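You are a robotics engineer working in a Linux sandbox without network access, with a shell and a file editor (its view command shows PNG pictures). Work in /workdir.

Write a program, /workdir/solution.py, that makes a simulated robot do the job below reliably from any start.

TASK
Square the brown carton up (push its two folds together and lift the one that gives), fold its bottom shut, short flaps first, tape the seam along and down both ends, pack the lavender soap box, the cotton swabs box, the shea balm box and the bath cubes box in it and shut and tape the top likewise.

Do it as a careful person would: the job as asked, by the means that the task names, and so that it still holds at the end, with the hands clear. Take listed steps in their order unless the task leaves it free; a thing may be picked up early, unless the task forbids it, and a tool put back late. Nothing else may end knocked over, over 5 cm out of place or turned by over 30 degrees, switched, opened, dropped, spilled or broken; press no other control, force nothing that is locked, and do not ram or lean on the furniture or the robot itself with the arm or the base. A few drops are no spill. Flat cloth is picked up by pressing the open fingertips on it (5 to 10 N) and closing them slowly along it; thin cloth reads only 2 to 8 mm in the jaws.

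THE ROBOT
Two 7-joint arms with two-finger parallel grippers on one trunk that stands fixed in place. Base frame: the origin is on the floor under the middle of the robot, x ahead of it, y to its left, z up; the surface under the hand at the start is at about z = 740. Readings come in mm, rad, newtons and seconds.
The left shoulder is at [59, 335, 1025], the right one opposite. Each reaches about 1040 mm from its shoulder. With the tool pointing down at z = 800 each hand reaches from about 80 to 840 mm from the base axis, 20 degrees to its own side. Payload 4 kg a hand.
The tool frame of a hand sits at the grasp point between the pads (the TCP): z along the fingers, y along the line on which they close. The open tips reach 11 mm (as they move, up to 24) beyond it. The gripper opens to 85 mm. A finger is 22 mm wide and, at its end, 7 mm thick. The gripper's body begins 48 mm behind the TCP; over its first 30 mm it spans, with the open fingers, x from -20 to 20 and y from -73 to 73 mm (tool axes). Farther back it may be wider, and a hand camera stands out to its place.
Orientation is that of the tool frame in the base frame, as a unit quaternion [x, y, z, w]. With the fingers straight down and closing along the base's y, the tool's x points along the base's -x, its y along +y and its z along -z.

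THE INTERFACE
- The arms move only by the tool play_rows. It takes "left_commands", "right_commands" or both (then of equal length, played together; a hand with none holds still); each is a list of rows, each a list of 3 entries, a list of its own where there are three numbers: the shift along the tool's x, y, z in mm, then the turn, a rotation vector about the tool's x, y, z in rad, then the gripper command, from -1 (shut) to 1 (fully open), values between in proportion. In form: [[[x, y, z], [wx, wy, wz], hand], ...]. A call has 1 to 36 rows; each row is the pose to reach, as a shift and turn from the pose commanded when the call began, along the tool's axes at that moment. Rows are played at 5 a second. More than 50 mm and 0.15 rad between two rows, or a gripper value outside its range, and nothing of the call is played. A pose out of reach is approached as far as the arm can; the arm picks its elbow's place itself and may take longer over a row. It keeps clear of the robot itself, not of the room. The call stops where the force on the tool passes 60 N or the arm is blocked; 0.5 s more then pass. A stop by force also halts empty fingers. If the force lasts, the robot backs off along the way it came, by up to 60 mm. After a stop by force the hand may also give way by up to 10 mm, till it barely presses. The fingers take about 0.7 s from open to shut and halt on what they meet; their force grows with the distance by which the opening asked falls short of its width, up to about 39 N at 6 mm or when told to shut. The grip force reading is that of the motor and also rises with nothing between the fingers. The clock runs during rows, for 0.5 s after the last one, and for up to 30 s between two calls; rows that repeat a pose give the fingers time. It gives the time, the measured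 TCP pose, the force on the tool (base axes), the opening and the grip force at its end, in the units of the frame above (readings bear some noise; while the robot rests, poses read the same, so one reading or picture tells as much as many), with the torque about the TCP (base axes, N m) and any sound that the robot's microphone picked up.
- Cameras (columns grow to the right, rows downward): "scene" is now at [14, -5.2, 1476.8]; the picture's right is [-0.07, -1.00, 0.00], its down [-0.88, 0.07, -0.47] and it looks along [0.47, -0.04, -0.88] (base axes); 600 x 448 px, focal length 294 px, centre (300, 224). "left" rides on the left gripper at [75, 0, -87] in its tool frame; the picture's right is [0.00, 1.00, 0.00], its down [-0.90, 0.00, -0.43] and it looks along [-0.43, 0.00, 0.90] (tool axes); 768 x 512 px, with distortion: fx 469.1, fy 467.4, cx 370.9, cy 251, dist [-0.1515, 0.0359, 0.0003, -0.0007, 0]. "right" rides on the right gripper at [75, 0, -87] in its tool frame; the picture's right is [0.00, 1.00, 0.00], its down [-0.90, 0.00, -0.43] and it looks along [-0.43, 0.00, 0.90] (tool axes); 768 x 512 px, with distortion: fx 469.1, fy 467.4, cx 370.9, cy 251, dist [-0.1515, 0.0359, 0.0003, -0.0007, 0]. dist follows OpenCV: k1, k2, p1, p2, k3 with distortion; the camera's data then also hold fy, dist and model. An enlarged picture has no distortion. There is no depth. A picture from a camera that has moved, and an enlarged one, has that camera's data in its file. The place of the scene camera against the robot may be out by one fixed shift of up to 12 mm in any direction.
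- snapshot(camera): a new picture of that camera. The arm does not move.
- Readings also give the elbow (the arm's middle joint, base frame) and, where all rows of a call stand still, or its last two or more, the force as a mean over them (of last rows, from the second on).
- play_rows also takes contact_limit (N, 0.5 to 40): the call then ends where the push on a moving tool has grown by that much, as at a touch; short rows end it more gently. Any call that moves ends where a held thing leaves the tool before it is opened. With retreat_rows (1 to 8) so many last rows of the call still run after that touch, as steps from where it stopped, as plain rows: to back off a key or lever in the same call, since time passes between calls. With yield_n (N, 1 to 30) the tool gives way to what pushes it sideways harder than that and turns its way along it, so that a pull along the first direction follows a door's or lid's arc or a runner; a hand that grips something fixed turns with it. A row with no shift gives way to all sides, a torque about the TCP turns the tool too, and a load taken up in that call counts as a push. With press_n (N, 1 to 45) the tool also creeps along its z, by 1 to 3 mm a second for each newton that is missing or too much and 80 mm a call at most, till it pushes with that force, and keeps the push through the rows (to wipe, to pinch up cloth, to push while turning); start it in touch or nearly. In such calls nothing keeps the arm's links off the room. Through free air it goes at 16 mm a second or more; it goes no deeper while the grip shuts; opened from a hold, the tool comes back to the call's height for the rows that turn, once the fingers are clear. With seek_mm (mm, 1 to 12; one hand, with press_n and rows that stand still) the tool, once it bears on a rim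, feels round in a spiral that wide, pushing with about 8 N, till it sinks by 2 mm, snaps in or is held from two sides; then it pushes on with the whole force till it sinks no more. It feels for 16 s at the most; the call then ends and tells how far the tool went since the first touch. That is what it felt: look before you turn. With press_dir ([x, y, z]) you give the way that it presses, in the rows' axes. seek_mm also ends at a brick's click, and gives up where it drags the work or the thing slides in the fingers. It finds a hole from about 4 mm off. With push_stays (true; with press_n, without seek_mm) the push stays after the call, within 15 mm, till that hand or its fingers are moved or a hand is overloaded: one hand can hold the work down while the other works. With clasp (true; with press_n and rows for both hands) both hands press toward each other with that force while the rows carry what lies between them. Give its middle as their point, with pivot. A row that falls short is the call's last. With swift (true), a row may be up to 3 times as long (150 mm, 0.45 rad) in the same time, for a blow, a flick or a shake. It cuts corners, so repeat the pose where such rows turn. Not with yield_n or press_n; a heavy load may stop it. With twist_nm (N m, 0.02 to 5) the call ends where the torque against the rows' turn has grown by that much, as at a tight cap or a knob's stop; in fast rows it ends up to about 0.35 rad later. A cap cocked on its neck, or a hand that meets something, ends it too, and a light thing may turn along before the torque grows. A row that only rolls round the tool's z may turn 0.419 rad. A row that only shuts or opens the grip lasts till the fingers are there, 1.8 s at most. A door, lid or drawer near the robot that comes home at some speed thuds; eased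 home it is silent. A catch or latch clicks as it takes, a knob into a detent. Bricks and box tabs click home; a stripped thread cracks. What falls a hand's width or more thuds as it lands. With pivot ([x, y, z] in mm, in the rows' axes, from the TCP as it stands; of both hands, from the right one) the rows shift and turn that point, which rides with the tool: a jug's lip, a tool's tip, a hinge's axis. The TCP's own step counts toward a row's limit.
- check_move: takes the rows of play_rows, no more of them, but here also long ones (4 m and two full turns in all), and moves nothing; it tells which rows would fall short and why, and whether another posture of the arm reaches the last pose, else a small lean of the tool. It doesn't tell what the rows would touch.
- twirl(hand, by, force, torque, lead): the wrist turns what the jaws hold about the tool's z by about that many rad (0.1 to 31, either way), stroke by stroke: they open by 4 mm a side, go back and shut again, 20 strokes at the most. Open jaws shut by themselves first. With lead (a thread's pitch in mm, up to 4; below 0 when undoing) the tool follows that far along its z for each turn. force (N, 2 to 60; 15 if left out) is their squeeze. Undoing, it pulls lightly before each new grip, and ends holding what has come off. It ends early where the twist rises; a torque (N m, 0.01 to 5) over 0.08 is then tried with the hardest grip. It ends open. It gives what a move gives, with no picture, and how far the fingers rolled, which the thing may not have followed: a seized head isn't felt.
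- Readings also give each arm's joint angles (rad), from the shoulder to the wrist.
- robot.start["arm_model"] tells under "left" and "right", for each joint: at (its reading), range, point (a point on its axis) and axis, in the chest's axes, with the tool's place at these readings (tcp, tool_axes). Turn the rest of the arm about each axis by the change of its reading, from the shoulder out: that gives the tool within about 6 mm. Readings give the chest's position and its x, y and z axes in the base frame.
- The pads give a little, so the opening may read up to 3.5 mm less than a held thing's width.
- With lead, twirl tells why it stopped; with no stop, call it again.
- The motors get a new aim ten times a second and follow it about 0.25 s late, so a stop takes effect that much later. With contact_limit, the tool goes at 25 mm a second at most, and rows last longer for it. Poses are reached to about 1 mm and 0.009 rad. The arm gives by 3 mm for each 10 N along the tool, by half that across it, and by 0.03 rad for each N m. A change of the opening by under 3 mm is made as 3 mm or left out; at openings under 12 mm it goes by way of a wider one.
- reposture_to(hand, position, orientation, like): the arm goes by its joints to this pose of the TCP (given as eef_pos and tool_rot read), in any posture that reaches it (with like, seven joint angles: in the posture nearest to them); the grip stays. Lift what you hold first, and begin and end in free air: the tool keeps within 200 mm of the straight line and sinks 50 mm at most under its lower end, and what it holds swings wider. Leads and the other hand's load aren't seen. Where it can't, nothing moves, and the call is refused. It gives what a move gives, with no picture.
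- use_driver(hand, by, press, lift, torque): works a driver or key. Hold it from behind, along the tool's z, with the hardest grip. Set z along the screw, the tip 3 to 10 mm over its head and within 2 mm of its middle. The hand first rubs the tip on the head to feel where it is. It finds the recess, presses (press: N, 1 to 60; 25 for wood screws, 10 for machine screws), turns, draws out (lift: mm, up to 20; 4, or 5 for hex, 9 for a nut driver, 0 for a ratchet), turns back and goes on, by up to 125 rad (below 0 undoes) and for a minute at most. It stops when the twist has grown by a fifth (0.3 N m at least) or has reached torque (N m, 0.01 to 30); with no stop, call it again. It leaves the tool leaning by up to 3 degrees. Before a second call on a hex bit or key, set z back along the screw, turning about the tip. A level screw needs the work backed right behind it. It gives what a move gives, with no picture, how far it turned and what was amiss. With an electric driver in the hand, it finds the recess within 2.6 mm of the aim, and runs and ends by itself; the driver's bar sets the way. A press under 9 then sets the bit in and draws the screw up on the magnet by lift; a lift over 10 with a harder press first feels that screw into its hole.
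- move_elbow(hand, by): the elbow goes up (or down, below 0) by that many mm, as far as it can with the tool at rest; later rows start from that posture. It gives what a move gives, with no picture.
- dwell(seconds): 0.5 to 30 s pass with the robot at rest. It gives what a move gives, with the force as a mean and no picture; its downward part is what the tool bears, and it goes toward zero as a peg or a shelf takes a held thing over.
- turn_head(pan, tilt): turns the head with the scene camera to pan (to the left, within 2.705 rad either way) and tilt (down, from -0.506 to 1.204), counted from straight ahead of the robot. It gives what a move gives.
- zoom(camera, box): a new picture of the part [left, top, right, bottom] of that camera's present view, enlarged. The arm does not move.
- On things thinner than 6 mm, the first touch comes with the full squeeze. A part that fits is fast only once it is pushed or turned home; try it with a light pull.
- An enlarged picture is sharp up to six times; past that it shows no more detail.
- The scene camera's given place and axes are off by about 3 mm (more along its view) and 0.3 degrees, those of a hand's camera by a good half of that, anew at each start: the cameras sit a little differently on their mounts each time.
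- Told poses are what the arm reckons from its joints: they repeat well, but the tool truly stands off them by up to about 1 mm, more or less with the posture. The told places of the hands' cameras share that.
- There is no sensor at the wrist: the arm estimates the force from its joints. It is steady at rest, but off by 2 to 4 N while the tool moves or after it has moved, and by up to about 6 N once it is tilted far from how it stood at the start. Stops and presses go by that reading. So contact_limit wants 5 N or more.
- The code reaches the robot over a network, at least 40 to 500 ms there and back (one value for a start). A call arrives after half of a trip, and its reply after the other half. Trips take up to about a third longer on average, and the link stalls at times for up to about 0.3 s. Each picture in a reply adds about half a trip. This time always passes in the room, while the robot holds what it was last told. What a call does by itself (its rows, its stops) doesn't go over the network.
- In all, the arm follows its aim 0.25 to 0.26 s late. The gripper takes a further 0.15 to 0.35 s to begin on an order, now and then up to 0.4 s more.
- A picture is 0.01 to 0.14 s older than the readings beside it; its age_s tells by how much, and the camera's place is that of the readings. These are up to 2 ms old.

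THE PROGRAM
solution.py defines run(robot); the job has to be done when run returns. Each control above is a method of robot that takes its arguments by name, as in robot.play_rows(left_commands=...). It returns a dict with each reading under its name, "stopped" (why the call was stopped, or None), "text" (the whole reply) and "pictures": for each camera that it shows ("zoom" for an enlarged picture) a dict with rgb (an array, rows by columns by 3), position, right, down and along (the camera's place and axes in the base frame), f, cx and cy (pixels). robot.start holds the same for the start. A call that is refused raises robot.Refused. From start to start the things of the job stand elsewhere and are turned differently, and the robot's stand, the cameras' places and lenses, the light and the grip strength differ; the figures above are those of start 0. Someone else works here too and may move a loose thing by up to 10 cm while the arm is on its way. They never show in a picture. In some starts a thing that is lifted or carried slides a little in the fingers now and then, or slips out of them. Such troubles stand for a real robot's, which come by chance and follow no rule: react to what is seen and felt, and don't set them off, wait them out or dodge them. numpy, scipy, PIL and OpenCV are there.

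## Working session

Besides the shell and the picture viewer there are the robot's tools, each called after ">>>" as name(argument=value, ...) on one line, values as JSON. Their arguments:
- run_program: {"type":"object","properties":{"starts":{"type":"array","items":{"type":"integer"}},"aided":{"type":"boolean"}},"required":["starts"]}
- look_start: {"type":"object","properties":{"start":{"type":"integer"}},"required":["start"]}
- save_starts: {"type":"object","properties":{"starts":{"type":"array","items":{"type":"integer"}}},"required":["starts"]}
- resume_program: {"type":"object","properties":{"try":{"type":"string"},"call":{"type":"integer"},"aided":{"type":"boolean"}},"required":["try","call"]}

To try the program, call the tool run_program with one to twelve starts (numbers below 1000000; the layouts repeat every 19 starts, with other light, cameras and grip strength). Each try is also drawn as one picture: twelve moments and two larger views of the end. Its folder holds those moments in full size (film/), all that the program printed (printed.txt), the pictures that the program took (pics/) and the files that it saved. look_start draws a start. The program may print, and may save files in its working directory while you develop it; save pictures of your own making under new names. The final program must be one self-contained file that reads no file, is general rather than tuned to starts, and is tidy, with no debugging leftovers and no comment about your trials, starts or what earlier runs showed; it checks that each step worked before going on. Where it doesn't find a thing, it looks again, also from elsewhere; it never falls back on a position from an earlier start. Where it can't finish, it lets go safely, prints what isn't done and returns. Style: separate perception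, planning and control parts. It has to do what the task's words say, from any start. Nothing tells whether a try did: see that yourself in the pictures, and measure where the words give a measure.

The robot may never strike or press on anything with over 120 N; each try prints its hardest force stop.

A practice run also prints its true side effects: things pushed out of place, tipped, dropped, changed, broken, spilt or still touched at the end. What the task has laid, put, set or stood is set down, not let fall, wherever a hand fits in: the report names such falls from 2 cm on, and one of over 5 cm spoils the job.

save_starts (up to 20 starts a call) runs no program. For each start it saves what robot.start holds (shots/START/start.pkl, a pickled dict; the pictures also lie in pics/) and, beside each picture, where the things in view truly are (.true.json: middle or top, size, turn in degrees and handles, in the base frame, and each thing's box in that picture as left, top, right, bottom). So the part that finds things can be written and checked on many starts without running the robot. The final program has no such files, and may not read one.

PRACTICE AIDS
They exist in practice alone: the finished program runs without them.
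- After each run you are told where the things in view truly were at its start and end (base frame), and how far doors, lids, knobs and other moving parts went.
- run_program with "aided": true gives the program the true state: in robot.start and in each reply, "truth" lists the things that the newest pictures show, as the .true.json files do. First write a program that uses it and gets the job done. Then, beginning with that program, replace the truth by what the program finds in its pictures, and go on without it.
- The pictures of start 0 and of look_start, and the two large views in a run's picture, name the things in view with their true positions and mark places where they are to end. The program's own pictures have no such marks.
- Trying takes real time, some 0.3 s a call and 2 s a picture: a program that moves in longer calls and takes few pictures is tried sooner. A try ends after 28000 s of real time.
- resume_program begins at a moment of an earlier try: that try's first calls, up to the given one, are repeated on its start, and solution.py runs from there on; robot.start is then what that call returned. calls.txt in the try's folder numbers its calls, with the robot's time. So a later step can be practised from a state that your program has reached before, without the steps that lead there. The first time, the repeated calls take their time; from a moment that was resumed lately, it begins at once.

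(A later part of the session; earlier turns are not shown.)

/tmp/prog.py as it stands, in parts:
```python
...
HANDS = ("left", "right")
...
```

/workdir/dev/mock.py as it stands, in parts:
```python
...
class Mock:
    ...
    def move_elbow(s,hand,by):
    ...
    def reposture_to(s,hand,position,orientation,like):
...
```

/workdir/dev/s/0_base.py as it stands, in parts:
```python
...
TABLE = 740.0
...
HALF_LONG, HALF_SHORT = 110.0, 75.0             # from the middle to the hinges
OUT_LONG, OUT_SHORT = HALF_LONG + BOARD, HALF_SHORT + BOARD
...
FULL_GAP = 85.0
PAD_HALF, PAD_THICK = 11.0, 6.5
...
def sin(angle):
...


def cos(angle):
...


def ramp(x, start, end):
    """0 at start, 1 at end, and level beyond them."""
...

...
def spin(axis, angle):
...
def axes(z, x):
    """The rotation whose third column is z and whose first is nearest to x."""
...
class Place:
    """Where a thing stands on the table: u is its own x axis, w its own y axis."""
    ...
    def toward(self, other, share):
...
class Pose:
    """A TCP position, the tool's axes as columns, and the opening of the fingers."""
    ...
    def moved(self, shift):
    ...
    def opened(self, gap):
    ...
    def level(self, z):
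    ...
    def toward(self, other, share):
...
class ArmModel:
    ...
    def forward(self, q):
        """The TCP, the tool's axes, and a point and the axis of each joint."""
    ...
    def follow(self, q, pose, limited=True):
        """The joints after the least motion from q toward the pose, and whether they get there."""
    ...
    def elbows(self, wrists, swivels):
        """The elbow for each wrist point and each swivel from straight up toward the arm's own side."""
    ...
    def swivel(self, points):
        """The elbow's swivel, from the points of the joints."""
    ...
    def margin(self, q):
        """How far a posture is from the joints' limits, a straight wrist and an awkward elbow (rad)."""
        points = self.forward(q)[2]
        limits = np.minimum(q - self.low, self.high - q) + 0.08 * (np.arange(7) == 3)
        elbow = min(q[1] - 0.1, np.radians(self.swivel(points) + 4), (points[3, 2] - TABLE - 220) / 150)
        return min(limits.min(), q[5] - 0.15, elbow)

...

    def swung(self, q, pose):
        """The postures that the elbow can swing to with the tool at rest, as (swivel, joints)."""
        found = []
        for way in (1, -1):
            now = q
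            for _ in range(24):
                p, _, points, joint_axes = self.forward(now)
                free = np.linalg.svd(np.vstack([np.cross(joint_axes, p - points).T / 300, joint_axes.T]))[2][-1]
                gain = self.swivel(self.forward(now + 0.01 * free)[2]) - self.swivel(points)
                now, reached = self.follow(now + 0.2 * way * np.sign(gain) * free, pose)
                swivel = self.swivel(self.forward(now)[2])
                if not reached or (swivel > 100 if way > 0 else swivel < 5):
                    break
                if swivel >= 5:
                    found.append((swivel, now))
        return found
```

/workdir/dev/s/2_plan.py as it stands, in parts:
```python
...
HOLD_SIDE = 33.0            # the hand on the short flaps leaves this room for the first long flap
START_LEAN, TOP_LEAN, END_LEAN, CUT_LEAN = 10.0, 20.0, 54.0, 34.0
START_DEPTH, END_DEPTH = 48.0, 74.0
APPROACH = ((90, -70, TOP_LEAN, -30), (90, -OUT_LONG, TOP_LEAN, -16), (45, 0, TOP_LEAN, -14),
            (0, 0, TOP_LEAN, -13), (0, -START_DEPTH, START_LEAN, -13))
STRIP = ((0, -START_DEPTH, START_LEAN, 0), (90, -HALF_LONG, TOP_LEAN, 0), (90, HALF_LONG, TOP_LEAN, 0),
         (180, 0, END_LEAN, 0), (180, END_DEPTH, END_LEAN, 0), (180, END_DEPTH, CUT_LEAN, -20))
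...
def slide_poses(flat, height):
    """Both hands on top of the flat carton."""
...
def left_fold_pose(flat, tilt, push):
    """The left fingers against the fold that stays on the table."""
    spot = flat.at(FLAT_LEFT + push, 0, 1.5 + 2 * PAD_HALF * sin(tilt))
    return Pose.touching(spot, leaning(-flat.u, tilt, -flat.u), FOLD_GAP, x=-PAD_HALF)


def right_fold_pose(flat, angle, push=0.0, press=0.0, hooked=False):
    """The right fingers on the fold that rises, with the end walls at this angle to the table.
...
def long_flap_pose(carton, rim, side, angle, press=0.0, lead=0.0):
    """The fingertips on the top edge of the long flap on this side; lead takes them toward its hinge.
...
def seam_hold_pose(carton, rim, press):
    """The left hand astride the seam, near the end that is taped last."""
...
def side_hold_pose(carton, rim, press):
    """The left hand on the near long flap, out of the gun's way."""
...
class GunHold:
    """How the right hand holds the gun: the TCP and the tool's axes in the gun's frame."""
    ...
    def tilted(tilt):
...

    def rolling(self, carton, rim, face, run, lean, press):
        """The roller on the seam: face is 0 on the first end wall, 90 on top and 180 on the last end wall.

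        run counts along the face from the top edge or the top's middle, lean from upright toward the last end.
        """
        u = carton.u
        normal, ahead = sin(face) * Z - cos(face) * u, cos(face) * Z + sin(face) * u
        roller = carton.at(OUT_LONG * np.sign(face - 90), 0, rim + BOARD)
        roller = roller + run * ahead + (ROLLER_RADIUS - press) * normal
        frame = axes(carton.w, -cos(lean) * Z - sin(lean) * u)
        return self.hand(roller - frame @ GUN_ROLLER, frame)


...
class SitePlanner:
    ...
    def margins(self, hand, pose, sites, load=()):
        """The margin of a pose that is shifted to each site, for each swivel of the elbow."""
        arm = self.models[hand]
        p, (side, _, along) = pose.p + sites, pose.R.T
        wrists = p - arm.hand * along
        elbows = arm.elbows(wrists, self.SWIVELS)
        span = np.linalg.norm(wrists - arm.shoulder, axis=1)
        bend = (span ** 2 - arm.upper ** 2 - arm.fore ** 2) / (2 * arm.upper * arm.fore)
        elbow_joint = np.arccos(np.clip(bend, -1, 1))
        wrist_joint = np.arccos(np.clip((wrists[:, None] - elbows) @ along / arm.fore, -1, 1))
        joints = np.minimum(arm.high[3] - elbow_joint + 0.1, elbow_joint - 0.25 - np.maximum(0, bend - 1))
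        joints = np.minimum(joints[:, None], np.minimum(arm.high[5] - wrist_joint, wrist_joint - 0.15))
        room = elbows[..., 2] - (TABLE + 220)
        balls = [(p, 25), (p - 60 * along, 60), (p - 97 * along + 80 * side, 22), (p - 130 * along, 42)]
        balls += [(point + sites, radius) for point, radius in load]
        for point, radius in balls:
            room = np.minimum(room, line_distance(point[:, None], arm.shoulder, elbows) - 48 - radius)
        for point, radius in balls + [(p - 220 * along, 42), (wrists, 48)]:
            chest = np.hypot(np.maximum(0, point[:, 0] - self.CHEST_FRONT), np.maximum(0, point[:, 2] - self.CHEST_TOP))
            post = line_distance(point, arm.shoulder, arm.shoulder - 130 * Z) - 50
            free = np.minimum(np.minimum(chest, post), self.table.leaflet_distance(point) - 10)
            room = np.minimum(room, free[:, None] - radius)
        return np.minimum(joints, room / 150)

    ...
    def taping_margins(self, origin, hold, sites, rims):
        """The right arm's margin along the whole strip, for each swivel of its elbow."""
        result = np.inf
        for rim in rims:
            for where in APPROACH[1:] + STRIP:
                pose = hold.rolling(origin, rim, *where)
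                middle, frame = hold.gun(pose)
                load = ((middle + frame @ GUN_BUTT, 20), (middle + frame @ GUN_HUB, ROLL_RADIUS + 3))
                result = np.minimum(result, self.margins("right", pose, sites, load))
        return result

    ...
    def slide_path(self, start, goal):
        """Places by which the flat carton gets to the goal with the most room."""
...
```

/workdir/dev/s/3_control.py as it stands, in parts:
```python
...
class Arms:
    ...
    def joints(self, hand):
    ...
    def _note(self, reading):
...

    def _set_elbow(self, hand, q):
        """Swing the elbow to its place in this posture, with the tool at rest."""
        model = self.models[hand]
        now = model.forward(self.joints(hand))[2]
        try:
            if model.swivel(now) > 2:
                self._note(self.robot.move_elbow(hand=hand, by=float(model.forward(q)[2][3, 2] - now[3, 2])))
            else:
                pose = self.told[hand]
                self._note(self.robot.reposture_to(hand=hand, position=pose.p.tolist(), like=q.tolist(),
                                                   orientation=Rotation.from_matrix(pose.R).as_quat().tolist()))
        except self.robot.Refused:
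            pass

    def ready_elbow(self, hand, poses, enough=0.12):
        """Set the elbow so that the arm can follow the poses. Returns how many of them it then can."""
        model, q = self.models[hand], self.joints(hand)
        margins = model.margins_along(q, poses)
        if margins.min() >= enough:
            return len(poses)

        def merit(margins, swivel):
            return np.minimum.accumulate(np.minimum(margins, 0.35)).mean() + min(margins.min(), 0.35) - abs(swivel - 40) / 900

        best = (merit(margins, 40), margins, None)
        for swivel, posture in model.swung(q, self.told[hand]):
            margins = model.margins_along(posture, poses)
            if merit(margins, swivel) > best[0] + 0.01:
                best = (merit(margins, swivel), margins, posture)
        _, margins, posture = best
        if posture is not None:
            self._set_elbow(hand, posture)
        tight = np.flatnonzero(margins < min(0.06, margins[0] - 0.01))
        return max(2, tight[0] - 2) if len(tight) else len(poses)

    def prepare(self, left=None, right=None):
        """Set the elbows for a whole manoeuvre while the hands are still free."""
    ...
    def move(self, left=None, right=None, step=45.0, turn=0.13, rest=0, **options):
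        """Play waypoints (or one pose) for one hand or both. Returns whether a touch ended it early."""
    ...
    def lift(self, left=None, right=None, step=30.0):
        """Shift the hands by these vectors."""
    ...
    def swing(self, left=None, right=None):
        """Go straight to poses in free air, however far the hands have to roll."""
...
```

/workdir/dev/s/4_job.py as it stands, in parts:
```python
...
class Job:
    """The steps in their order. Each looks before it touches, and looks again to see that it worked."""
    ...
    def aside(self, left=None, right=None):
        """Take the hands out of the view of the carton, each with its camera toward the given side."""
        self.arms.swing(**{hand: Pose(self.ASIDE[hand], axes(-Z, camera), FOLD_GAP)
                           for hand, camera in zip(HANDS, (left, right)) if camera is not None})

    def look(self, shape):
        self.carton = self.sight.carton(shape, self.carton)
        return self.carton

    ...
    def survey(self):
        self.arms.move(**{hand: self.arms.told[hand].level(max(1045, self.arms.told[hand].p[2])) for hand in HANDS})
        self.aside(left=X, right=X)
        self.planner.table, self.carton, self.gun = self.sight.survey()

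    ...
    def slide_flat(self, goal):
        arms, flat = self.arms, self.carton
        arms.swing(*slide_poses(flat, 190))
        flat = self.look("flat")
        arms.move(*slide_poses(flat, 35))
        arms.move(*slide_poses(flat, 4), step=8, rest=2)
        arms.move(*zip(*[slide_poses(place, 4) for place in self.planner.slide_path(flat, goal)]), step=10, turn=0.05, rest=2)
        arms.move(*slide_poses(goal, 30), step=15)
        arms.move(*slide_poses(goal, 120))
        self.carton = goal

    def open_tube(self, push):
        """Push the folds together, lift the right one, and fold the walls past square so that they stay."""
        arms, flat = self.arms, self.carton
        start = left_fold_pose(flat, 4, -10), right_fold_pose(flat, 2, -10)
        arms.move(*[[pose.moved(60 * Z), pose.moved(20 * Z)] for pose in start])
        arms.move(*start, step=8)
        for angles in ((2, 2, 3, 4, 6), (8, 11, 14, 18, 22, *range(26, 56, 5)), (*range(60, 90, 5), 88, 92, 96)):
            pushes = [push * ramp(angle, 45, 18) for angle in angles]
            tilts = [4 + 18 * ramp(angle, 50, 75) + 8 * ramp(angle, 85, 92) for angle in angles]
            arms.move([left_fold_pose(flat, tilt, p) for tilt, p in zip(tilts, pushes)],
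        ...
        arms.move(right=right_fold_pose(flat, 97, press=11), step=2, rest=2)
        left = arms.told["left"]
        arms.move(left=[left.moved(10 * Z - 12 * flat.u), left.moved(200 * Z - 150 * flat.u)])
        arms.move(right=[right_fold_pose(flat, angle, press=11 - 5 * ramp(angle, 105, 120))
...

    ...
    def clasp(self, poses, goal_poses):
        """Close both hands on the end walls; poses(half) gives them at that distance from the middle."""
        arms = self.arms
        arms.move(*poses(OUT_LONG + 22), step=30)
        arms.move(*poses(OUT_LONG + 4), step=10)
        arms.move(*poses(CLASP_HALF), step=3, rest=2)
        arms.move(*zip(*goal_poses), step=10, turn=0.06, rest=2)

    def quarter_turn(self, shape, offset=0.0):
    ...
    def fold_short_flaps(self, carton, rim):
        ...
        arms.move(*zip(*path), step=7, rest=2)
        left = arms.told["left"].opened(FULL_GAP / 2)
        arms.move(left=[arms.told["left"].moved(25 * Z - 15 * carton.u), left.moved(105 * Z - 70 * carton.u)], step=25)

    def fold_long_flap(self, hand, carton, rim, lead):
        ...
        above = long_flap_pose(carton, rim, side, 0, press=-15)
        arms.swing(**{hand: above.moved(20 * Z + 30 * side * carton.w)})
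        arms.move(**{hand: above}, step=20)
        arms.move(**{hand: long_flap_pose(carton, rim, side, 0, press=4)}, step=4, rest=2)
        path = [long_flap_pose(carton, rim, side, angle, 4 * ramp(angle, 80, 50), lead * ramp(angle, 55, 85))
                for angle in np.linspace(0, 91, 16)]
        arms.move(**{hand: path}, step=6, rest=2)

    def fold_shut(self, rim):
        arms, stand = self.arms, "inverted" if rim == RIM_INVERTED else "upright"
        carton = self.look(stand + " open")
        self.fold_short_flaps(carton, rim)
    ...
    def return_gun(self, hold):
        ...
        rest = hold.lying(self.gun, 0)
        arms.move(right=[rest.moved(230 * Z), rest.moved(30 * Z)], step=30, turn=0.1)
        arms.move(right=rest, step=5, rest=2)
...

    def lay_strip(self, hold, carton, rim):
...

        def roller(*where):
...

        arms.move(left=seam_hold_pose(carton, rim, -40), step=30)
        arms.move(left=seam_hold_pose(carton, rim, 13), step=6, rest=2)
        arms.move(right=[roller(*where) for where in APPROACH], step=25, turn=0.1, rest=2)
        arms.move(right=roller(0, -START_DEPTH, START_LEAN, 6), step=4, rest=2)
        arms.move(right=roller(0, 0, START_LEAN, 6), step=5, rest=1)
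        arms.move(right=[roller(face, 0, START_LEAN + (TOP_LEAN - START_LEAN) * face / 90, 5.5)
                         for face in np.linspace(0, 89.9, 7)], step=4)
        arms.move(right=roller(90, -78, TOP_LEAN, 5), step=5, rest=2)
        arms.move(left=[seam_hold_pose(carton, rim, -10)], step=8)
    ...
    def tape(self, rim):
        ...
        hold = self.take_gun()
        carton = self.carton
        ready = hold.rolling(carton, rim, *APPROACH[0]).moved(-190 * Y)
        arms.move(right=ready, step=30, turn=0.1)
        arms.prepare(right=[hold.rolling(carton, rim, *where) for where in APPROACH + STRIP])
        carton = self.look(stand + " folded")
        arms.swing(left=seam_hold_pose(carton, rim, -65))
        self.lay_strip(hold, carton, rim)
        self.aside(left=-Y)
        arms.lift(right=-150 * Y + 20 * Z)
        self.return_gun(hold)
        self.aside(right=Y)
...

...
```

```bash
cd /workdir; export OMP_NUM_THREADS=1 OPENBLAS_NUM_THREADS=1
python3 - <<'E'
import sys; sys.argv=['x']; exec(open('/workdir/dev/mock.py').read().split("if __name__")[0])
for n in range(19):
    r=Mock(n); print(n,*[f"{r.c[h].p.round()} {r.q[h]} sw{r.M[h].swivel(r.M[h].forward(r.q[h])[2]):.0f}" for h in HANDS])
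E
python3 dev/mock.py 3 -v | awk '{print}' | head -120 | cut -c1-150
```

```text
0 [ 505.  201. 1011.] [-0.14  0.48 -0.66  1.45  0.29  1.31  2.6 ] sw20 [ 507. -195. 1049.] [-0.23  0.52 -0.87  1.34  0.39  1.46  2.52] sw28
1 [ 487.  241. 1072.] [-0.08  0.33 -0.41  1.4   0.13  1.44  2.81] sw10 [ 437. -144. 1060.] [-0.04  0.34 -0.7   1.48  0.22  1.4   2.47] sw16
2 [524. 142. 977.] [ 0.04  0.58 -0.58  1.39  0.32  1.26  2.5 ] sw20 [ 505. -202.  996.] [-0.25  0.55 -0.87  1.48  0.43  1.3   2.49] sw28
3 [ 507.  337. 1024.] [ 0.68  0.5   1.11  1.52 -0.46  1.4  -2.68] sw-32 [ 436. -148. 1067.] [-0.06  0.34 -0.72  1.47  0.22  1.42  2.48] sw17
4 [ 503.  204. 1049.] [-0.22  0.48 -0.81  1.37  0.35  1.44  2.57] sw25 [ 490. -313. 1056.] [-0.69  0.55 -1.22  1.45  0.52  1.49  2.62] sw38
5 [ 443.  123. 1067.] [ 0.13  0.35 -0.53  1.41  0.18  1.43  2.48] sw13 [ 478. -258. 1012.] [-0.47  0.47 -0.95  1.58  0.39  1.3   2.6 ] sw26
6 [ 514.  263. 1052.] [-0.35  0.47 -0.8   1.37  0.34  1.44  2.7 ] sw24 [ 491. -233.  988.] [-0.42  0.56 -1.02  1.57  0.5   1.29  2.47] sw32
7 [ 477.  261. 1052.] [ 2.44 -0.8   1.45  1.54  0.8   1.68  2.21] sw64 [ 519. -162. 1022.] [-0.04  0.53 -0.67  1.34  0.33  1.38  2.52] sw22
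8 [458.  38. 992.] [ 0.41  0.51 -0.35  1.39  0.18  1.27  2.37] sw12 [ 517. -355.  989.] [ 0.52  0.5   0.89  1.56 -0.4   1.27 -2.71] sw-25
9 [ 516.  170. 1015.] [-0.03  0.51 -0.6   1.38  0.29  1.34  2.57] sw19 [ 495. -314. 1045.] [-0.68  0.56 -1.2   1.46  0.53  1.47  2.62] sw38
10 [ 507.  296. 1018.] [-0.61  0.62 -1.18  1.48  0.57  1.42  2.55] sw40 [ 523. -149.  986.] [ 0.    0.57 -0.63  1.39  0.34  1.29  2.5 ] sw22
11 [ 533.  104. 1020.] [ 0.15  0.6  -0.54  1.2   0.29  1.42  2.48] sw20 [ 484. -246. 1004.] [-0.41  0.48 -0.92  1.57  0.4   1.28  2.58] sw26
12 [ 513.  179. 1046.] [-0.26  0.63 -1.09  1.31  0.55  1.52  2.37] sw39 [ 536. -355. 1018.] [ 0.52  0.54  0.96  1.43 -0.44  1.4  -2.69] sw-30
13 [ 433.  156. 1068.] [-0.01  0.3  -0.6   1.49  0.17  1.41  2.54] sw13 [ 486. -243. 1049.] [-0.49  0.53 -1.13  1.45  0.48  1.46  2.5 ] sw35
14 [566. 307. 989.] [-0.52  0.78 -1.16  1.33  0.7   1.46  2.56] sw47 [ 439. -138. 1081.] [-0.02  0.35 -0.7   1.41  0.22  1.46  2.47] sw17
15 [ 446.  115. 1054.] [ 0.12  0.38 -0.57  1.43  0.2   1.4   2.44] sw15 [ 495. -225.  977.] [-0.4   0.6  -1.03  1.58  0.53  1.27  2.43] sw34
16 [ 492.  233. 1072.] [-0.11  0.36 -0.48  1.38  0.16  1.44  2.77] sw12 [ 521. -153. 1036.] [-0.03  0.54 -0.69  1.28  0.34  1.43  2.51] sw23
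17 [ 442.  124. 1042.] [ 0.12  0.36 -0.53  1.48  0.18  1.35  2.48] sw13 [ 489. -392. 1053.] [ 0.52  0.4   0.98  1.5  -0.33  1.42 -2.66] sw-24
18 [ 494.  228. 1020.] [-0.48  0.65 -1.25  1.48  0.61  1.45  2.35] sw43 [ 526. -136. 1017.] [ 0.02  0.57 -0.65  1.29  0.34  1.39  2.48] sw23
3 (490 -140 -90 p40) (460 -90 -145 p40) (460 -120 -140 p40) calls 222 rows 2077 elb 22 
survey:806 l [ 0.68  0.49  1.12  1.47 -0.44  1.45 -2.7 ] r [-0.06  0.34 -0.72  1.47  0.22  1.41  2.48]
aside:796<survey:807 elbow -93 r [-0.35  0.78 -1.66  1.46  0.78  1.71  1.93]
aside:796<survey:807 l [ 0.66  0.21  0.43  1.67 -0.09  1.28 -0.21] r [-1.15  0.44 -1.01  1.55  0.38  1.36  0.11]
slide_flat:814<square_up:846 l [ 0.45  0.72 -0.66  1.28  0.44  1.29 -2.68] r [-0.53  0.35 -0.64  1.85  0.24  1.02 -1.78]
slide_flat:816<square_up:846 l [ 0.48  0.9  -0.57  1.47  0.55  0.93 -2.78] r [-0.36  0.63 -0.45  2.05  0.49  0.57 -2.01]
slide_flat:817<square_up:846 l [ 0.49  0.95 -0.54  1.48  0.58  0.87 -2.8 ] r [-0.32  0.69 -0.38  2.07  0.55  0.48 -2.05]
slide_flat:818<square_up:846 l [ 0.48  1.03 -0.55  1.28  0.57  0.98 -2.7 ] r [-0.35  0.76 -0.42  1.9   0.52  0.59 -1.97]
slide_flat:819<square_up:846 l [ 0.47  0.99 -0.57  1.27  0.55  1.03 -2.69] r [-0.38  0.71 -0.46  1.89  0.49  0.66 -1.95]
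slide_flat:820<square_up:846 l [ 0.46  0.88 -0.62  1.18  0.5   1.22 -2.64] r [-0.46  0.56 -0.57  1.8   0.37  0.89 -1.85]
open_tube:827<square_up:848 l [ 0.3   0.92 -0.59  1.51  0.56  0.84 -2.63] r [-0.41  0.72 -0.4   1.88  0.58  0.66 -1.94]
open_tube:828<square_up:848 l [ 0.31  0.95 -0.57  1.51  0.58  0.8  -2.64] r [-0.39  0.76 -0.36  1.89  0.61  0.61 -1.97]
open_tube:832<square_up:848 l [ 0.36  0.97 -0.57  1.45  0.57  0.83 -2.66] r [-0.34  0.73 -0.38  1.89  0.59  0.63 -2.01]
open_tube:832<square_up:848 l [ 0.32  0.96 -0.58  1.5   0.57  0.8  -2.65] r [-0.4   0.5  -0.52  1.9   0.44  0.77 -1.95]
open_tube:832<square_up:848 l [-0.06  1.03 -0.8   1.75  0.56  0.38 -2.44] r [-0.58  0.55 -0.97  1.91  0.45  0.76 -1.19]
open_tube:832<square_up:848 l [-0.08  1.04 -0.82  1.77  0.56  0.36 -2.42] r [-0.54  0.55 -0.96  1.9   0.45  0.76 -1.23]
open_tube:834<square_up:848 r [-0.52  0.56 -0.94  1.92  0.47  0.73 -1.24]
open_tube:836<square_up:848 l [-0.65  0.79 -1.27  1.72  0.35  0.91 -2.17]
open_tube:837<square_up:848 r [-0.16  0.65 -0.75  1.92  0.6   0.58 -1.53]
open_tube:839<square_up:848 r [-0.63  0.54 -0.99  1.91  0.44  0.78 -1.15]
open_tube:842<square_up:848 r [-0.98  0.5  -1.15  1.76  0.33  1.03 -0.84]
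aside:796<square_up:849 l [-0.48  1.01 -1.93  1.63  0.96  1.84  0.23] r [-1.27  0.87 -1.71  1.55  0.86  1.69  1.2 ]
quarter_turn:870<stand_inverted:915 elbow 84 l [-0.57  0.74 -1.63  1.63  0.74  1.57  0.48]
quarter_turn:870<stand_inverted:915 l [-0.65  1.35 -1.49  2.3   2.41  0.6  -0.32] r [-1.4   1.67 -1.77  2.07  1.08  0.84  1.39]
quarter_turn:872<stand_inverted:915 elbow -32 l [-0.65  1.43 -1.56  2.3   2.32  0.68 -0.2 ]
quarter_turn:872<stand_inverted:915 elbow 34 r [-1.42  1.59 -1.69  2.07  0.98  0.74  1.47]
clasp:856<quarter_turn:873 elbow 60 l [-0.64  1.28 -1.42  2.3   2.51  0.54 -0.45]
clasp:856<quarter_turn:873 elbow 31 r [-1.43  1.51 -1.61  2.07  0.87  0.66  1.57]
clasp:856<quarter_turn:873 l [-0.55  1.57 -1.3   2.28  2.75  0.7  -0.42] r [-1.38  1.62 -1.38  2.11  1.07  0.49  1.59]
clasp:857<quarter_turn:873 l [-0.5   1.58 -1.32  2.27  2.75  0.74 -0.43] r [-1.34  1.58 -1.34  2.14  1.11  0.41  1.52]
clasp:858<quarter_turn:873 l [-0.47  1.58 -1.32  2.26  2.75  0.76 -0.44] r [-1.31  1.56 -1.32  2.16  1.14  0.36  1.48]
clasp:859<quarter_turn:873 elbow -33 l [-0.48  1.67 -1.4   2.26  2.66  0.81 -0.29]
clasp:859<quarter_turn:873 l [-0.33  1.64 -1.59  1.25  0.52  1.26  0.43] r [-0.75  1.47 -1.26  1.17  0.24  1.65  0.87]
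quarter_turn:874<stand_inverted:915 l [-0.33  1.66 -1.59  1.24  0.53  1.25  0.44] r [-0.75  1.48 -1.26  1.16  0.25  1.64  0.88]
quarter_turn:875<stand_inverted:915 l [-0.35  1.66 -1.59  1.25  0.53  1.27  0.44] r [-0.76  1.48 -1.26  1.14  0.25  1.67  0.89]
quarter_turn:876<stand_inverted:915 l [-0.57  1.35 -1.76  1.54  0.64  1.15  0.49] r [-1.02  1.22 -1.5   1.3   0.3   1.59  1.11]
aside:796<stand_inverted:916 l [-0.54  0.49 -1.3   1.63  0.48  1.39 -0.81] r [-1.29  0.77 -1.59  1.55  0.77  1.6   1.29]
drag_open:898<bring_to_taping:911 r [-0.12  0.83 -1.23  1.05  0.78  1.69  0.72]
drag_open:899<bring_to_taping:911 r [-0.12  0.83 -1.23  1.05  0.78  1.69  0.72]
drag_open:900<bring_to_taping:911 r [-0.16  0.89 -1.21  1.22  0.81  1.53  0.66]
drag_open:901<bring_to_taping:911 r [-0.16  0.89 -1.21  1.22  0.81  1.53  0.66]
drag_open:902<bring_to_taping:911 r [-0.21  0.68 -1.06  1.47  0.6   1.34 -0.27]
drag_open:904<bring_to_taping:911 r [-0.21  0.68 -1.06  1.47  0.6   1.34 -0.27]
drag_open:905<bring_to_taping:911 r [-0.21  0.63 -1.09  1.31  0.55  1.51 -0.22]
aside:796<bring_to_taping:912 r [-1.02  0.37 -0.77  1.55  0.26  1.33 -0.74]
fold_short_flaps:933<fold_shut:954 l [ 0.16  0.99 -0.99  0.6   0.4   1.66 -1.29] r [-0.27  0.31 -0.94  1.63  0.25  1.34 -1.66]
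fold_short_flaps:934<fold_shut:954 l [ 0.11  1.02 -0.99  0.76  0.4   1.51 -1.29] r [-0.24  0.37 -0.91  1.77  0.31  1.16 -1.72]
fold_short_flaps:937<fold_shut:954 l [ 0.06  1.25 -1.11  0.73  0.21  1.57 -1.21] r [-0.02  0.63 -0.78  1.6   0.48  1.11 -1.85]
fold_short_flaps:939<fold_shut:954 l [ 0.09  1.24 -1.11  0.62  0.21  1.67 -1.21]
fold_short_flaps:939<fold_shut:954 l [ 0.17  1.25 -1.1   0.34  0.21  1.89 -1.19]
fold_short_flaps:939<fold_shut:954 l [ 0.43  1.28 -1.49  0.03  0.75  2.04 -0.99]
fold_long_flap:944<fold_shut:955 l [-0.31  0.84 -1.89  1.87  1.13  1.24 -0.79]
fold_long_flap:945<fold_shut:955 l [-0.22  0.87 -1.79  1.84  1.19  1.2  -0.8 ]
fold_long_flap:946<fold_shut:955 l [-0.22  0.89 -1.76  1.88  1.23  1.17 -0.83]
fold_long_flap:949<fold_shut:955 l [-0.2   1.06 -1.56  2.19  2.02  0.93 -1.39]
fold_shut:956 r [-0.04  0.53 -0.84  1.38  0.39  1.41 -1.76]
fold_long_flap:944<fold_shut:957 r [-0.4   0.84 -0.97  1.05  0.07  1.66 -1.37]
fold_long_flap:945<fold_shut:957 r [-0.4   0.83 -0.97  1.17  0.05  1.55 -1.39]
fold_long_flap:946<fold_shut:957 r [-0.41  0.84 -0.97  1.21  0.07  1.51 -1.38]
fold_long_flap:949<fold_shut:957 r [-0.36  0.85 -0.96  1.45  0.07  1.23 -1.42]
fold_shut:958 l [-0.27  0.89 -1.71  2.04  1.51  0.94 -1.04] r [-0.39  0.81 -0.98  1.29  0.05  1.44 -1.41]
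fold_shut:960 l [-0.42  0.83 -1.9   2.03  1.33  1.   -0.94] r [-0.39  0.81 -0.98  1.09  0.05  1.64 -1.4 ]
aside:796<fold_shut:961 l [-0.48  1.   -1.93  1.63  0.96  1.84  0.23] r [-1.27  0.59 -1.33  1.55  0.58  1.46 -0.09]
take_gun:969<tape:1023 r [-1.67  0.6  -1.35  2.15  0.83  0.55 -0.22]
take_gun:973<tape:1023 elbow -62 r [-1.69  0.83 -1.58  2.15  1.14  0.81 -0.51]
take_gun:973<tape:1023 r [-1.52  0.91 -1.23  2.27  1.6   0.6  -0.86]
take_gun:974<tape:1023 r [-1.47  1.05 -1.14  2.3   1.89  0.65 -1.07]
take_gun:975<tape:1023 r [-1.47  1.05 -1.14  2.3   1.89  0.65 -1.07]
take_gun:976<tape:1023 r [-1.76  0.75 -1.68  2.06  0.94  0.88 -0.35]
tape:1026 r [-0.77  1.03 -1.3   1.03 -0.19  1.82 -1.15]
tape:1029 elbow 142 l [-0.54  0.49 -1.28  1.63  0.47  1.39  0.77]
tape:1029 l [ 0.56  0.89 -1.12  1.01  0.9   1.68  1.12]
lay_strip:995<tape:1030 l [ 0.54  0.91 -1.11  1.07  0.91  1.62  1.09]
lay_strip:996<tape:1030 l [ 0.52  0.96 -1.09  1.17  0.95  1.51  1.03]
lay_strip:997<tape:1030 r [-0.18  1.19 -1.12  0.75 -0.15  1.61 -1.36]
lay_strip:998<tape:1030 r [-0.24  1.16 -1.13  0.86 -0.16  1.56 -1.34]
lay_strip:999<tape:1030 r [-0.21  1.12 -1.15  0.77 -0.18  1.64 -1.41]
lay_strip:1000<tape:1030 r [-0.4   1.06 -1.23  1.07 -0.2   1.45 -1.22]
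lay_strip:1002<tape:1030 r [-0.5   1.02 -1.26  1.21 -0.22  1.4  -1.2 ]
lay_strip:1003<tape:1030 l [ 0.53  0.94 -1.1   1.13  0.93  1.56  1.05]
lay_strip:1004<tape:1030 l [ 0.48  0.86 -1.14  1.21  0.89  1.58  1.03]
lay_strip:1005<tape:1030 elbow -42 l [ 0.44  0.99 -1.41  1.2   1.09  1.72  0.93]
lay_strip:1005<tape:1030 l [-0.26  0.69 -1.4   2.14  1.67  0.56 -1.25]
lay_strip:1006<tape:1030 l [-0.19  0.8  -1.33  2.2   1.93  0.63 -1.46]
lay_strip:1007<tape:1030 r [-1.03  0.89 -1.45  1.75 -0.29  1.35 -1.06]
lay_strip:1008<tape:1030 r [-1.48  1.21 -1.61  2.15 -0.12  1.14 -0.52]
lay_strip:1010<tape:1030 r [-1.44  1.33 -1.44  2.2   0.04  1.05 -0.44]
lay_strip:1013<tape:1030 r [-1.36  1.23 -1.45  2.15 -0.04  1.06 -0.56]
lay_strip:1013<tape:1030 r [-1.31  1.18 -1.45  2.12 -0.07  1.08 -0.61]
lay_strip:1013<tape:1030 r [-1.26  1.14 -1.44  2.08 -0.1   1.1  -0.67]
lay_strip:1013<tape:1030 r [-1.21  1.1  -1.43  2.04 -0.13  1.12 -0.73]
lay_strip:1016<tape:1030 r [-1.4   1.16 -1.48  2.15 -0.08  1.13 -0.61]
lay_strip:1017<tape:1030 r [-1.48  1.   -1.71  2.01 -0.28  1.31 -0.74]
lay_strip:1018<tape:1030 l [-0.22  0.73 -1.36  2.17  1.78  0.57 -1.35]
lay_strip:1019<tape:1030 l [-0.47  0.59 -1.61  2.12  1.33  0.55 -0.97]
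aside:796<tape:1031 l [-0.54  0.86 -1.78  1.63  0.85  1.69  0.36]
tape:1032 r [-1.6   1.1  -1.68  1.66 -0.16  1.78 -0.77]
return_gun:984<tape:1033 r [-1.54  1.12 -1.36  2.29  1.72  0.82 -0.92]
return_gun:985<tape:1033 r [-1.52  1.19 -1.3   2.3   1.86  0.84 -0.99]
return_gun:986<tape:1033 r [-1.52  1.19 -1.3   2.3   1.86  0.84 -0.99]
return_gun:987<tape:1033 r [-1.68  0.91 -1.65  2.15  1.2   0.9  -0.57]
aside:796<tape:1034 r [-1.24  0.99 -1.86  1.55  0.97  1.82  1.09]
carry_shut:886<turn_upright:921 elbow 112 l [-0.45  0.39 -1.07  1.63  0.35  1.33  0.9 ]
carry_shut:886<turn_upright:921 l [ 0.25  1.06 -1.07  0.56  0.68  1.8   1.74] r [-1.01  0.37 -1.82  2.1   0.48  0.97 -0.42]
clasp:856<carry_shut:887 l [ 0.17  1.13 -1.06  0.81  0.7   1.57  1.67] r [-0.58  0.36 -1.31  2.28  0.64  0.64 -0.55]
clasp:857<carry_shut:887 l [ 0.18  1.11 -1.07  0.86  0.7   1.54  1.63] r [-0.5   0.39 -1.25  2.24  0.66  0.66 -0.58]
clasp:858<carry_shut:887 l [ 0.18  1.1  -1.07  0.89  0.69  1.53  1.61] r [-0.47  0.41 -1.22  2.21  0.68  0.67 -0.59]
clasp:859<carry_shut:887 l [ 0.04  0.8  -0.93  1.46  0.54  1.03  0.57] r [-0.69  0.96 -1.44  1.72  0.84  1.21  0.68]
carry_shut:889<turn_upright:921 l [ 0.04  0.81 -0.92  1.47  0.54  1.02  0.57] r [-0.69  0.97 -1.43  1.73  0.86  1.2   0.68]
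carry_shut:890<turn_upright:921 l [ 0.01  0.8  -0.93  1.5   0.54  1.01  0.58] r [-0.72  0.98 -1.44  1.73  0.86  1.21  0.7 ]
carry_shut:891<turn_upright:921 l [-0.15  0.72 -1.    1.52  0.48  1.08  0.68] r [-0.85  0.95 -1.51  1.66  0.8   1.33  0.84]
quarter_turn:870<turn_upright:922 elbow -111 l [-0.26  1.07 -1.58  1.52  1.01  1.4   0.3 ]
quarter_turn:870<turn_upright:922 l [-0.73  1.35 -1.68  2.25  2.03  0.62 -0.  ] r [-1.35  1.53 -1.8   2.06  0.99  0.78  1.33]
clasp:856<quarter_turn:873 l [-0.63  1.61 -1.54  2.28  2.38  0.75 -0.08] r [-1.32  1.65 -1.58  2.13  1.21  0.62  1.31]
clasp:857<quarter_turn:873 l [-0.57  1.62 -1.56  2.26  2.4   0.79 -0.11] r [-1.29  1.61 -1.55  2.16  1.28  0.56  1.22]
clasp:858<quarter_turn:873 l [-0.54  1.63 -1.56  2.26  2.41  0.81 -0.12] r [-1.26  1.59 -1.53  2.17  1.32  0.52  1.17]
clasp:859<quarter_turn:873 elbow 36 l [-0.54  1.54 -1.48  2.26  2.48  0.74 -0.25]
clasp:859<quarter_turn:873 l [-0.35  1.71 -1.55  1.2   0.55  1.29  0.51] r [-0.71  1.62 -1.38  1.13  0.41  1.63  0.81]
quarter_turn:874<turn_upright:922 elbow 141 l [-0.24  1.37 -0.87  1.2  -0.21  1.21  1.02]
quarter_turn:874<turn_upright:922 l [-0.24  1.38 -0.87  1.2  -0.21  1.21  1.03] r [-0.71  1.63 -1.38  1.12  0.42  1.63  0.82]
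```

```bash
cd /workdir; export OMP_NUM_THREADS=1 OPENBLAS_NUM_THREADS=1
python3 - <<'E'
def sub(p,*pairs):
    s=open(p).read()
    for a,b in pairs:
        assert a in s,(p,a); s=s.replace(a,b)
    open(p,'w').write(s)
sub('dev/s/0_base.py',("(points[3, 2] - TABLE - 220) / 150","(points[3, 2] - TABLE - 170) / 150"),
('''    def swung(self, q, pose):''','''    def usual(self, pose):
        """A posture for the pose with the elbow up and out and the wrist unwound."""
        q = np.array([-0.6, 0.55, -1.1, 1.5, 0.5, 1.4, 0.0])
        return self.follow(q, pose)[0]

    def swung(self, q, pose):'''))
sub('dev/s/2_plan.py',
("START_LEAN, TOP_LEAN, END_LEAN, CUT_LEAN = 10.0, 20.0, 54.0, 34.0","START_LEAN, FIRST_LEAN, TOP_LEAN, END_LEAN, CUT_LEAN = 10.0, 15.0, 20.0, 54.0, 34.0"),
('''APPROACH = ((90, -70, TOP_LEAN, -30), (90, -OUT_LONG, TOP_LEAN, -16), (45, 0, TOP_LEAN, -14),
            (0, 0, TOP_LEAN, -13), (0, -START_DEPTH, START_LEAN, -13))
STRIP = ((0, -START_DEPTH, START_LEAN, 0), (90, -HALF_LONG, TOP_LEAN, 0),''','''APPROACH = ((90, -80, FIRST_LEAN, -74, 15), (90, -90, FIRST_LEAN, -30, 5), (90, -OUT_LONG, FIRST_LEAN, -15),
            (45, 0, FIRST_LEAN, -13), (0, 0, FIRST_LEAN, -13), (0, -START_DEPTH, START_LEAN, -13))
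STRIP = ((0, -START_DEPTH, START_LEAN, 0), (90, -HALF_LONG, FIRST_LEAN, 0),'''),
("def rolling(self, carton, rim, face, run, lean, press):","def rolling(self, carton, rim, face, run, lean, press, bank=0.0):"),
("frame = axes(carton.w, -cos(lean) * Z - sin(lean) * u)","frame = spin(u, bank) @ axes(carton.w, -cos(lean) * Z - sin(lean) * u)"),
("APPROACH[1:] + STRIP","APPROACH + STRIP"),
("room = elbows[..., 2] - (TABLE + 220)","room = elbows[..., 2] - (TABLE + 200)"),
("1.5 + 2 * PAD_HALF * sin(tilt))","1.5 + 2 * PAD_HALF * sin(tilt) + 3 * ramp(tilt, 15, 30))"),
)
sub('dev/s/3_control.py',("enough=0.12","enough=0.05"),("min(0.06, margins[0] - 0.01)","min(0.04, margins[0] - 0.01)"),
('''    def _set_elbow(self, hand, q):''','''    def reposture(self, hand, q):
        """Take up this posture at the present pose, in free air."""
        pose = self.told[hand]
        try:
            self._note(self.robot.reposture_to(hand=hand, position=pose.p.tolist(), like=q.tolist(),
                                               orientation=Rotation.from_matrix(pose.R).as_quat().tolist()))
        except self.robot.Refused:
            pass

    def unwind(self, hand):
        """Bring an arm whose hand is far from everything into its usual posture, if it is not."""
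        model, q = self.models[hand], self.joints(hand)
        if q[1] < 0.05 or q[5] < 0.1 or abs(q[4]) > 2 or model.swivel(model.forward(q)[2]) < 3:
            self.reposture(hand, model.usual(self.told[hand]))

    def _set_elbow(self, hand, q):'''),
('''        model = self.models[hand]
        now = model.forward(self.joints(hand))[2]
        try:
            if model.swivel(now) > 2:
                self._note(self.robot.move_elbow(hand=hand, by=float(model.forward(q)[2][3, 2] - now[3, 2])))
            else:
                pose = self.told[hand]
                self._note(self.robot.reposture_to(hand=hand, position=pose.p.tolist(), like=q.tolist(),
                                                   orientation=Rotation.from_matrix(pose.R).as_quat().tolist()))
        except self.robot.Refused:
            pass
''','''        model = self.models[hand]
        now = model.forward(self.joints(hand))[2]
        if model.swivel(now) < 2:
            return self.reposture(hand, q)
        try:
            self._note(self.robot.move_elbow(hand=hand, by=float(model.forward(q)[2][3, 2] - now[3, 2])))
        except self.robot.Refused:
            pass
'''))
sub('dev/s/4_job.py',
('''                           for hand, camera in zip(HANDS, (left, right)) if camera is not None})
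''','''                           for hand, camera in zip(HANDS, (left, right)) if camera is not None})
        for hand, camera in zip(HANDS, (left, right)):
            if camera is not None:
                self.arms.unwind(hand)
'''),
('''        self.arms.move(**{hand: self.arms.told[hand].level(max(1045, self.arms.told[hand].p[2])) for hand in HANDS})
''','''        arms = self.arms
        arms.move(**{hand: [arms.told[hand].level(max(1045, arms.told[hand].p[2])),
                            replace(arms.told[hand], p=self.ASIDE[hand])] for hand in HANDS})
        for hand in HANDS:
            arms.unwind(hand)
'''),
('''        arms.move(*slide_poses(flat, 35))
        arms.move(*slide_poses(flat, 4), step=8, rest=2)
        arms.move(*zip(*[slide_poses(place, 4) for place in self.planner.slide_path(flat, goal)]), step=10, turn=0.05, rest=2)
''','''        path = [slide_poses(place, 4) for place in [flat] + self.planner.slide_path(flat, goal)]
        arms.prepare(*zip(*path))
        arms.move(*slide_poses(flat, 35))
        arms.move(*path[0], step=8, rest=2)
        arms.move(*zip(*path), step=10, turn=0.05, rest=2)
'''),
('''        arms.move(*[[pose.moved(60 * Z), pose.moved(20 * Z)] for pose in start])
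''','''        away = left_fold_pose(flat, 10, -120).moved(170 * Z)
        arms.prepare([start[0], left_fold_pose(flat, 30, 0), away],
                     [right_fold_pose(flat, angle) for angle in (2, 45, 70, 96, 120, 144)])
        arms.move(*[[pose.moved(60 * Z), pose.moved(20 * Z)] for pose in start])
'''),
('''left.moved(200 * Z - 150 * flat.u)])''','''left.moved(70 * Z - 50 * flat.u), away])'''),
('''        left = arms.told["left"].opened(FULL_GAP / 2)
        arms.move(left=[arms.told["left"].moved(25 * Z - 15 * carton.u), left.moved(105 * Z - 70 * carton.u)], step=25)
''','''        above = start[0].moved(40 * Z).opened(FULL_GAP / 2)
        arms.move(left=[arms.told["left"].moved(12 * Z - 25 * carton.u), above, above.moved(-110 * carton.w)], step=25)
'''),
('''        arms.swing(**{hand: above.moved(20 * Z + 30 * side * carton.w)})
        arms.move(**{hand: above}, step=20)
        arms.move(**{hand: long_flap_pose(carton, rim, side, 0, press=4)}, step=4, rest=2)
        path = [long_flap_pose(carton, rim, side, angle, 4 * ramp(angle, 80, 50), lead * ramp(angle, 55, 85))
                for angle in np.linspace(0, 91, 16)]
''','''        path = [long_flap_pose(carton, rim, side, angle, 4 * ramp(angle, 80, 50), lead * ramp(angle, 55, 85))
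                for angle in np.linspace(0, 91, 16)]
        arms.swing(**{hand: above.moved(20 * Z + 30 * side * carton.w)})
        arms.prepare(**{hand: path})
        arms.move(**{hand: above}, step=20)
        arms.move(**{hand: path[0]}, step=4, rest=2)
'''),
('''        arms.move(left=seam_hold_pose(carton, rim, -40), step=30)
        arms.move(left=seam_hold_pose(carton, rim, 13), step=6, rest=2)
''','''        arms.swing(left=seam_hold_pose(carton, rim, -65).moved(-110 * carton.w))
        arms.prepare(left=[seam_hold_pose(carton, rim, press) for press in (-65, 13)] + [side_hold_pose(carton, rim, 13)],
                     right=[roller(*where) for where in APPROACH + STRIP])
        arms.move(right=roller(*APPROACH[0]), step=30, turn=0.1)
        arms.move(left=[seam_hold_pose(carton, rim, press) for press in (-65, -45)], step=30)
        arms.move(left=seam_hold_pose(carton, rim, 13), step=6, rest=2)
'''),
("START_LEAN + (TOP_LEAN - START_LEAN) * face / 90","START_LEAN + (FIRST_LEAN - START_LEAN) * face / 90"),
("roller(90, -78, TOP_LEAN, 5)","roller(90, -78, FIRST_LEAN, 5)"),
('''        carton = self.carton
        ready = hold.rolling(carton, rim, *APPROACH[0]).moved(-190 * Y)
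        arms.move(right=ready, step=30, turn=0.1)
        arms.prepare(right=[hold.rolling(carton, rim, *where) for where in APPROACH + STRIP])
        carton = self.look(stand + " folded")
        arms.swing(left=seam_hold_pose(carton, rim, -65))
''','''        hover = hold.rolling(self.carton, rim, *APPROACH[0])
        arms.move(right=arms.told["right"].toward(hover, 0.25).level(hover.p[2] - 30), step=30, turn=0.1)
        carton = self.look(stand + " folded")
'''),
('''        arms.lift(right=-150 * Y + 20 * Z)
''',''),
('''arms.move(right=[rest.moved(230 * Z), rest.moved(30 * Z)], step=30, turn=0.1)''','''arms.move(right=[rest.level(arms.told["right"].p[2]), rest.moved(30 * Z)], step=30, turn=0.1)'''),
)
E
python3 - <<'E'
import sys; sys.argv=['x']; exec(open('/workdir/dev/mock.py').read().split("if __name__")[0])
h=GunHold.tilted(25); c=Place(0,0,-90)
print(h.rolling(c,177,90,0,0,0,15).R[:,2],h.rolling(c,177,90,0,0,0,0).R[:,2])
r=Mock(0)
for hand in HANDS:
  for cam in (X,Y,-Y,-X):
    q=r.M[hand].usual(Pose(Job.ASIDE[hand],axes(-Z,cam),60)); print(hand,cam,q,r.M[hand].swivel(r.M[hand].forward(q)[2]))
E
time python3 dev/mock.py
```

```text
[-0.77 -0.   -0.64] [-0.91 -0.   -0.42]
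left [1. 0. 0.] [-0.43  0.37 -1.02  1.63  0.32  1.32 -0.64] 22.866176892850877
left [0. 1. 0.] [-0.19  0.27 -0.65  1.64  0.17  1.29 -2.06] 12.149829274547773
left [-0. -1. -0.] [-0.57  0.58 -1.43  1.63  0.58  1.44  0.66] 42.905436920725855
left [-1. -0. -0.] [-0.54  0.87 -1.78  1.63  0.85  1.69  1.93] 70.14303414054622
right [1. 0. 0.] [-1.17  0.45 -1.05  1.55  0.4   1.37  0.09] 28.03114466723184
right [0. 1. 0.] [-1.29  0.7  -1.5   1.55  0.7   1.54  1.36] 52.570919208607855
right [-0. -1. -0.] [-0.92  0.33 -0.61  1.56  0.19  1.31 -1.28] 13.660550344614231
right [-1. -0. -0.] [-1.22  1.01 -1.88  1.55  0.99  1.84  2.65] 82.525960797144
0 (500 -150 -90 p40) (470 -90 -140 p40) (480 -100 -140 p40) calls 219 rows 2073 elb 8 
1 (490 -140 -90 p40) (440 -130 -140 p40) (450 -160 -140 p40) calls 219 rows 2129 elb 10 
2 (450 -200 -96 p40) (460 -90 -145 p40) (460 -120 -140 p40) calls 219 rows 2083 elb 13 
3 (490 -140 -90 p40) (460 -90 -145 p40) (460 -120 -140 p40) calls 219 rows 2089 elb 6 
4 (370 -200 -96 p20) (400 -160 -130 p20) (390 -160 -125 p30) calls 223 rows 2121 elb 16 
5 (490 -170 -90 p40) (470 -100 -140 p40) (480 -100 -140 p40) calls 222 rows 2132 elb 6 
6 (470 -180 -90 p40) (460 -80 -145 p40) (460 -120 -140 p40) calls 219 rows 2118 elb 11 
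7 (420 -120 -90 p20) (400 -80 -130 p20) (330 -190 -120 p20) calls 225 rows 2114 elb 18 
8 (400 -280 -96 p40) (460 -170 -140 p40) (450 -190 -140 p40) calls 219 rows 2092 elb 12 
9 (480 -170 -90 p40) (440 -160 -140 p40) (460 -150 -140 p40) calls 219 rows 2080 elb 10 
10 (460 -110 -90 p30) (450 -70 -145 p30) (390 -110 -125 p30) calls 219 rows 2142 elb 14 
11 (450 -200 -96 p40) (400 -160 -130 p40) (410 -170 -130 p40) calls 221 rows 2095 elb 12 
12 (340 -200 -96 p20) (410 -180 -135 p20) (410 -190 -130 p40) calls 222 rows 2076 elb 17 
13 (480 -170 -90 p40) (440 -150 -140 p40) (460 -150 -140 p40) calls 219 rows 2058 elb 12 
14 (500 -100 -90 p40) (450 -80 -140 p40) (460 -120 -140 p40) calls 222 rows 2114 elb 7 
15 (480 -180 -90 p40) (450 -90 -140 p40) (460 -120 -140 p40) calls 219 rows 2104 elb 11 
16 (520 -70 -96 p40) (450 -80 -140 p40) (460 -120 -140 p40) calls 219 rows 2104 elb 9 
17 (480 -240 -96 p40) (420 -180 -125 p40) (430 -200 -125 p40) calls 220 rows 2135 elb 8 
18 (500 -70 -90 p40) (460 -60 -145 p40) (460 -110 -140 p40) calls 219 rows 2098 elb 10 
aside<fold_shut l column n=1 14.7@7 L813 lines 813
aside<square_up l REACH n=1 -4.38@14 L813 lines 813
aside<square_up l j6 n=2 0@5 L813 lines 813
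aside<square_up l j7 n=1 0@7 L813 lines 813
aside<square_up r j6 n=6 0.0517@4 L813 lines 813
aside<survey l REPOSTURE n=9 -1@1 L817 lines 817
aside<tape l column n=1 12.8@7 L813 lines 813
aside<tape r j6 n=3 0@7 L813 lines 813
clasp<quarter_turn l elbow in contact n=1 -1@7 L888 lines 888
clasp<quarter_turn r chest n=16 -17@3 L885 lines 885 886 887 888
fold_short_flaps<fold_shut arms n=19 7.33@17 L966 lines 966
fold_shut<fold_shut l column n=1 0.956@7 L990 lines 990
lay_strip<tape arms n=18 -60.1@10 L1030 lines 1029 1030 1031 1036 1037
lay_strip<tape l chest n=1 5.07@7 L1040 lines 1040 1041 1042 1044 1047 1050
lay_strip<tape l column n=1 -0.688@7 L1053 lines 1053
lay_strip<tape l elbow in contact n=1 -1@7 L1053 lines 1053
lay_strip<tape r elbow in contact n=1 -1@7 L1051 lines 1051
lay_strip<tape r j6 n=2 0@7 L1051 lines 1028 1033 1034 1042 1044 1051
lay_strip<tape r own n=1 6.92@7 L1042 lines 1042 1044
open_tube<square_up l REACH n=3 -10.3@14 L865 lines 856 857 861 865
open_tube<square_up l elbow in contact n=3 -1@4 L861 lines 861 865
open_tube<square_up l goods n=9 6.52@4 L865 lines 861 863 865
open_tube<square_up l j6 n=2 0@5 L865 lines 865 866 868 871
open_tube<square_up l j7 n=5 0@4 L865 lines 854 856 857 861 863 865
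quarter_turn<stand_inverted r chest n=1 -12.2@8 L899 lines 899 901
quarter_turn<stand_inverted r j6 n=1 0.0517@4 L899 lines 899
quarter_turn<turn_upright r chest n=2 -12.4@4 L899 lines 899 901
return_gun<tape r REACH n=2 -9.44@17 L1014 lines 1014
return_gun<tape r j6 n=4 0@7 L1014 lines 1014
slide_flat<square_up l REACH n=2 -0.0866@5 L846 lines 844 845 846
slide_flat<square_up l elbow in contact n=2 -1@4 L846 lines 846
slide_flat<square_up l j7 n=4 0@5 L844 lines 844 845 846
slide_flat<square_up r j4 n=1 0.0492@2 L843 lines 842 843 844
survey<survey l REPOSTURE n=2 -1@3 L830 lines 830
survey<survey l j1 n=1 0.0728@7 L827 lines 827
survey<survey l j7 n=1 0@3 L827 lines 827
survey<survey r REPOSTURE n=3 -1@8 L830 lines 830
real	1m42.799s
user	3m15.334s
sys	0m0.189s
```

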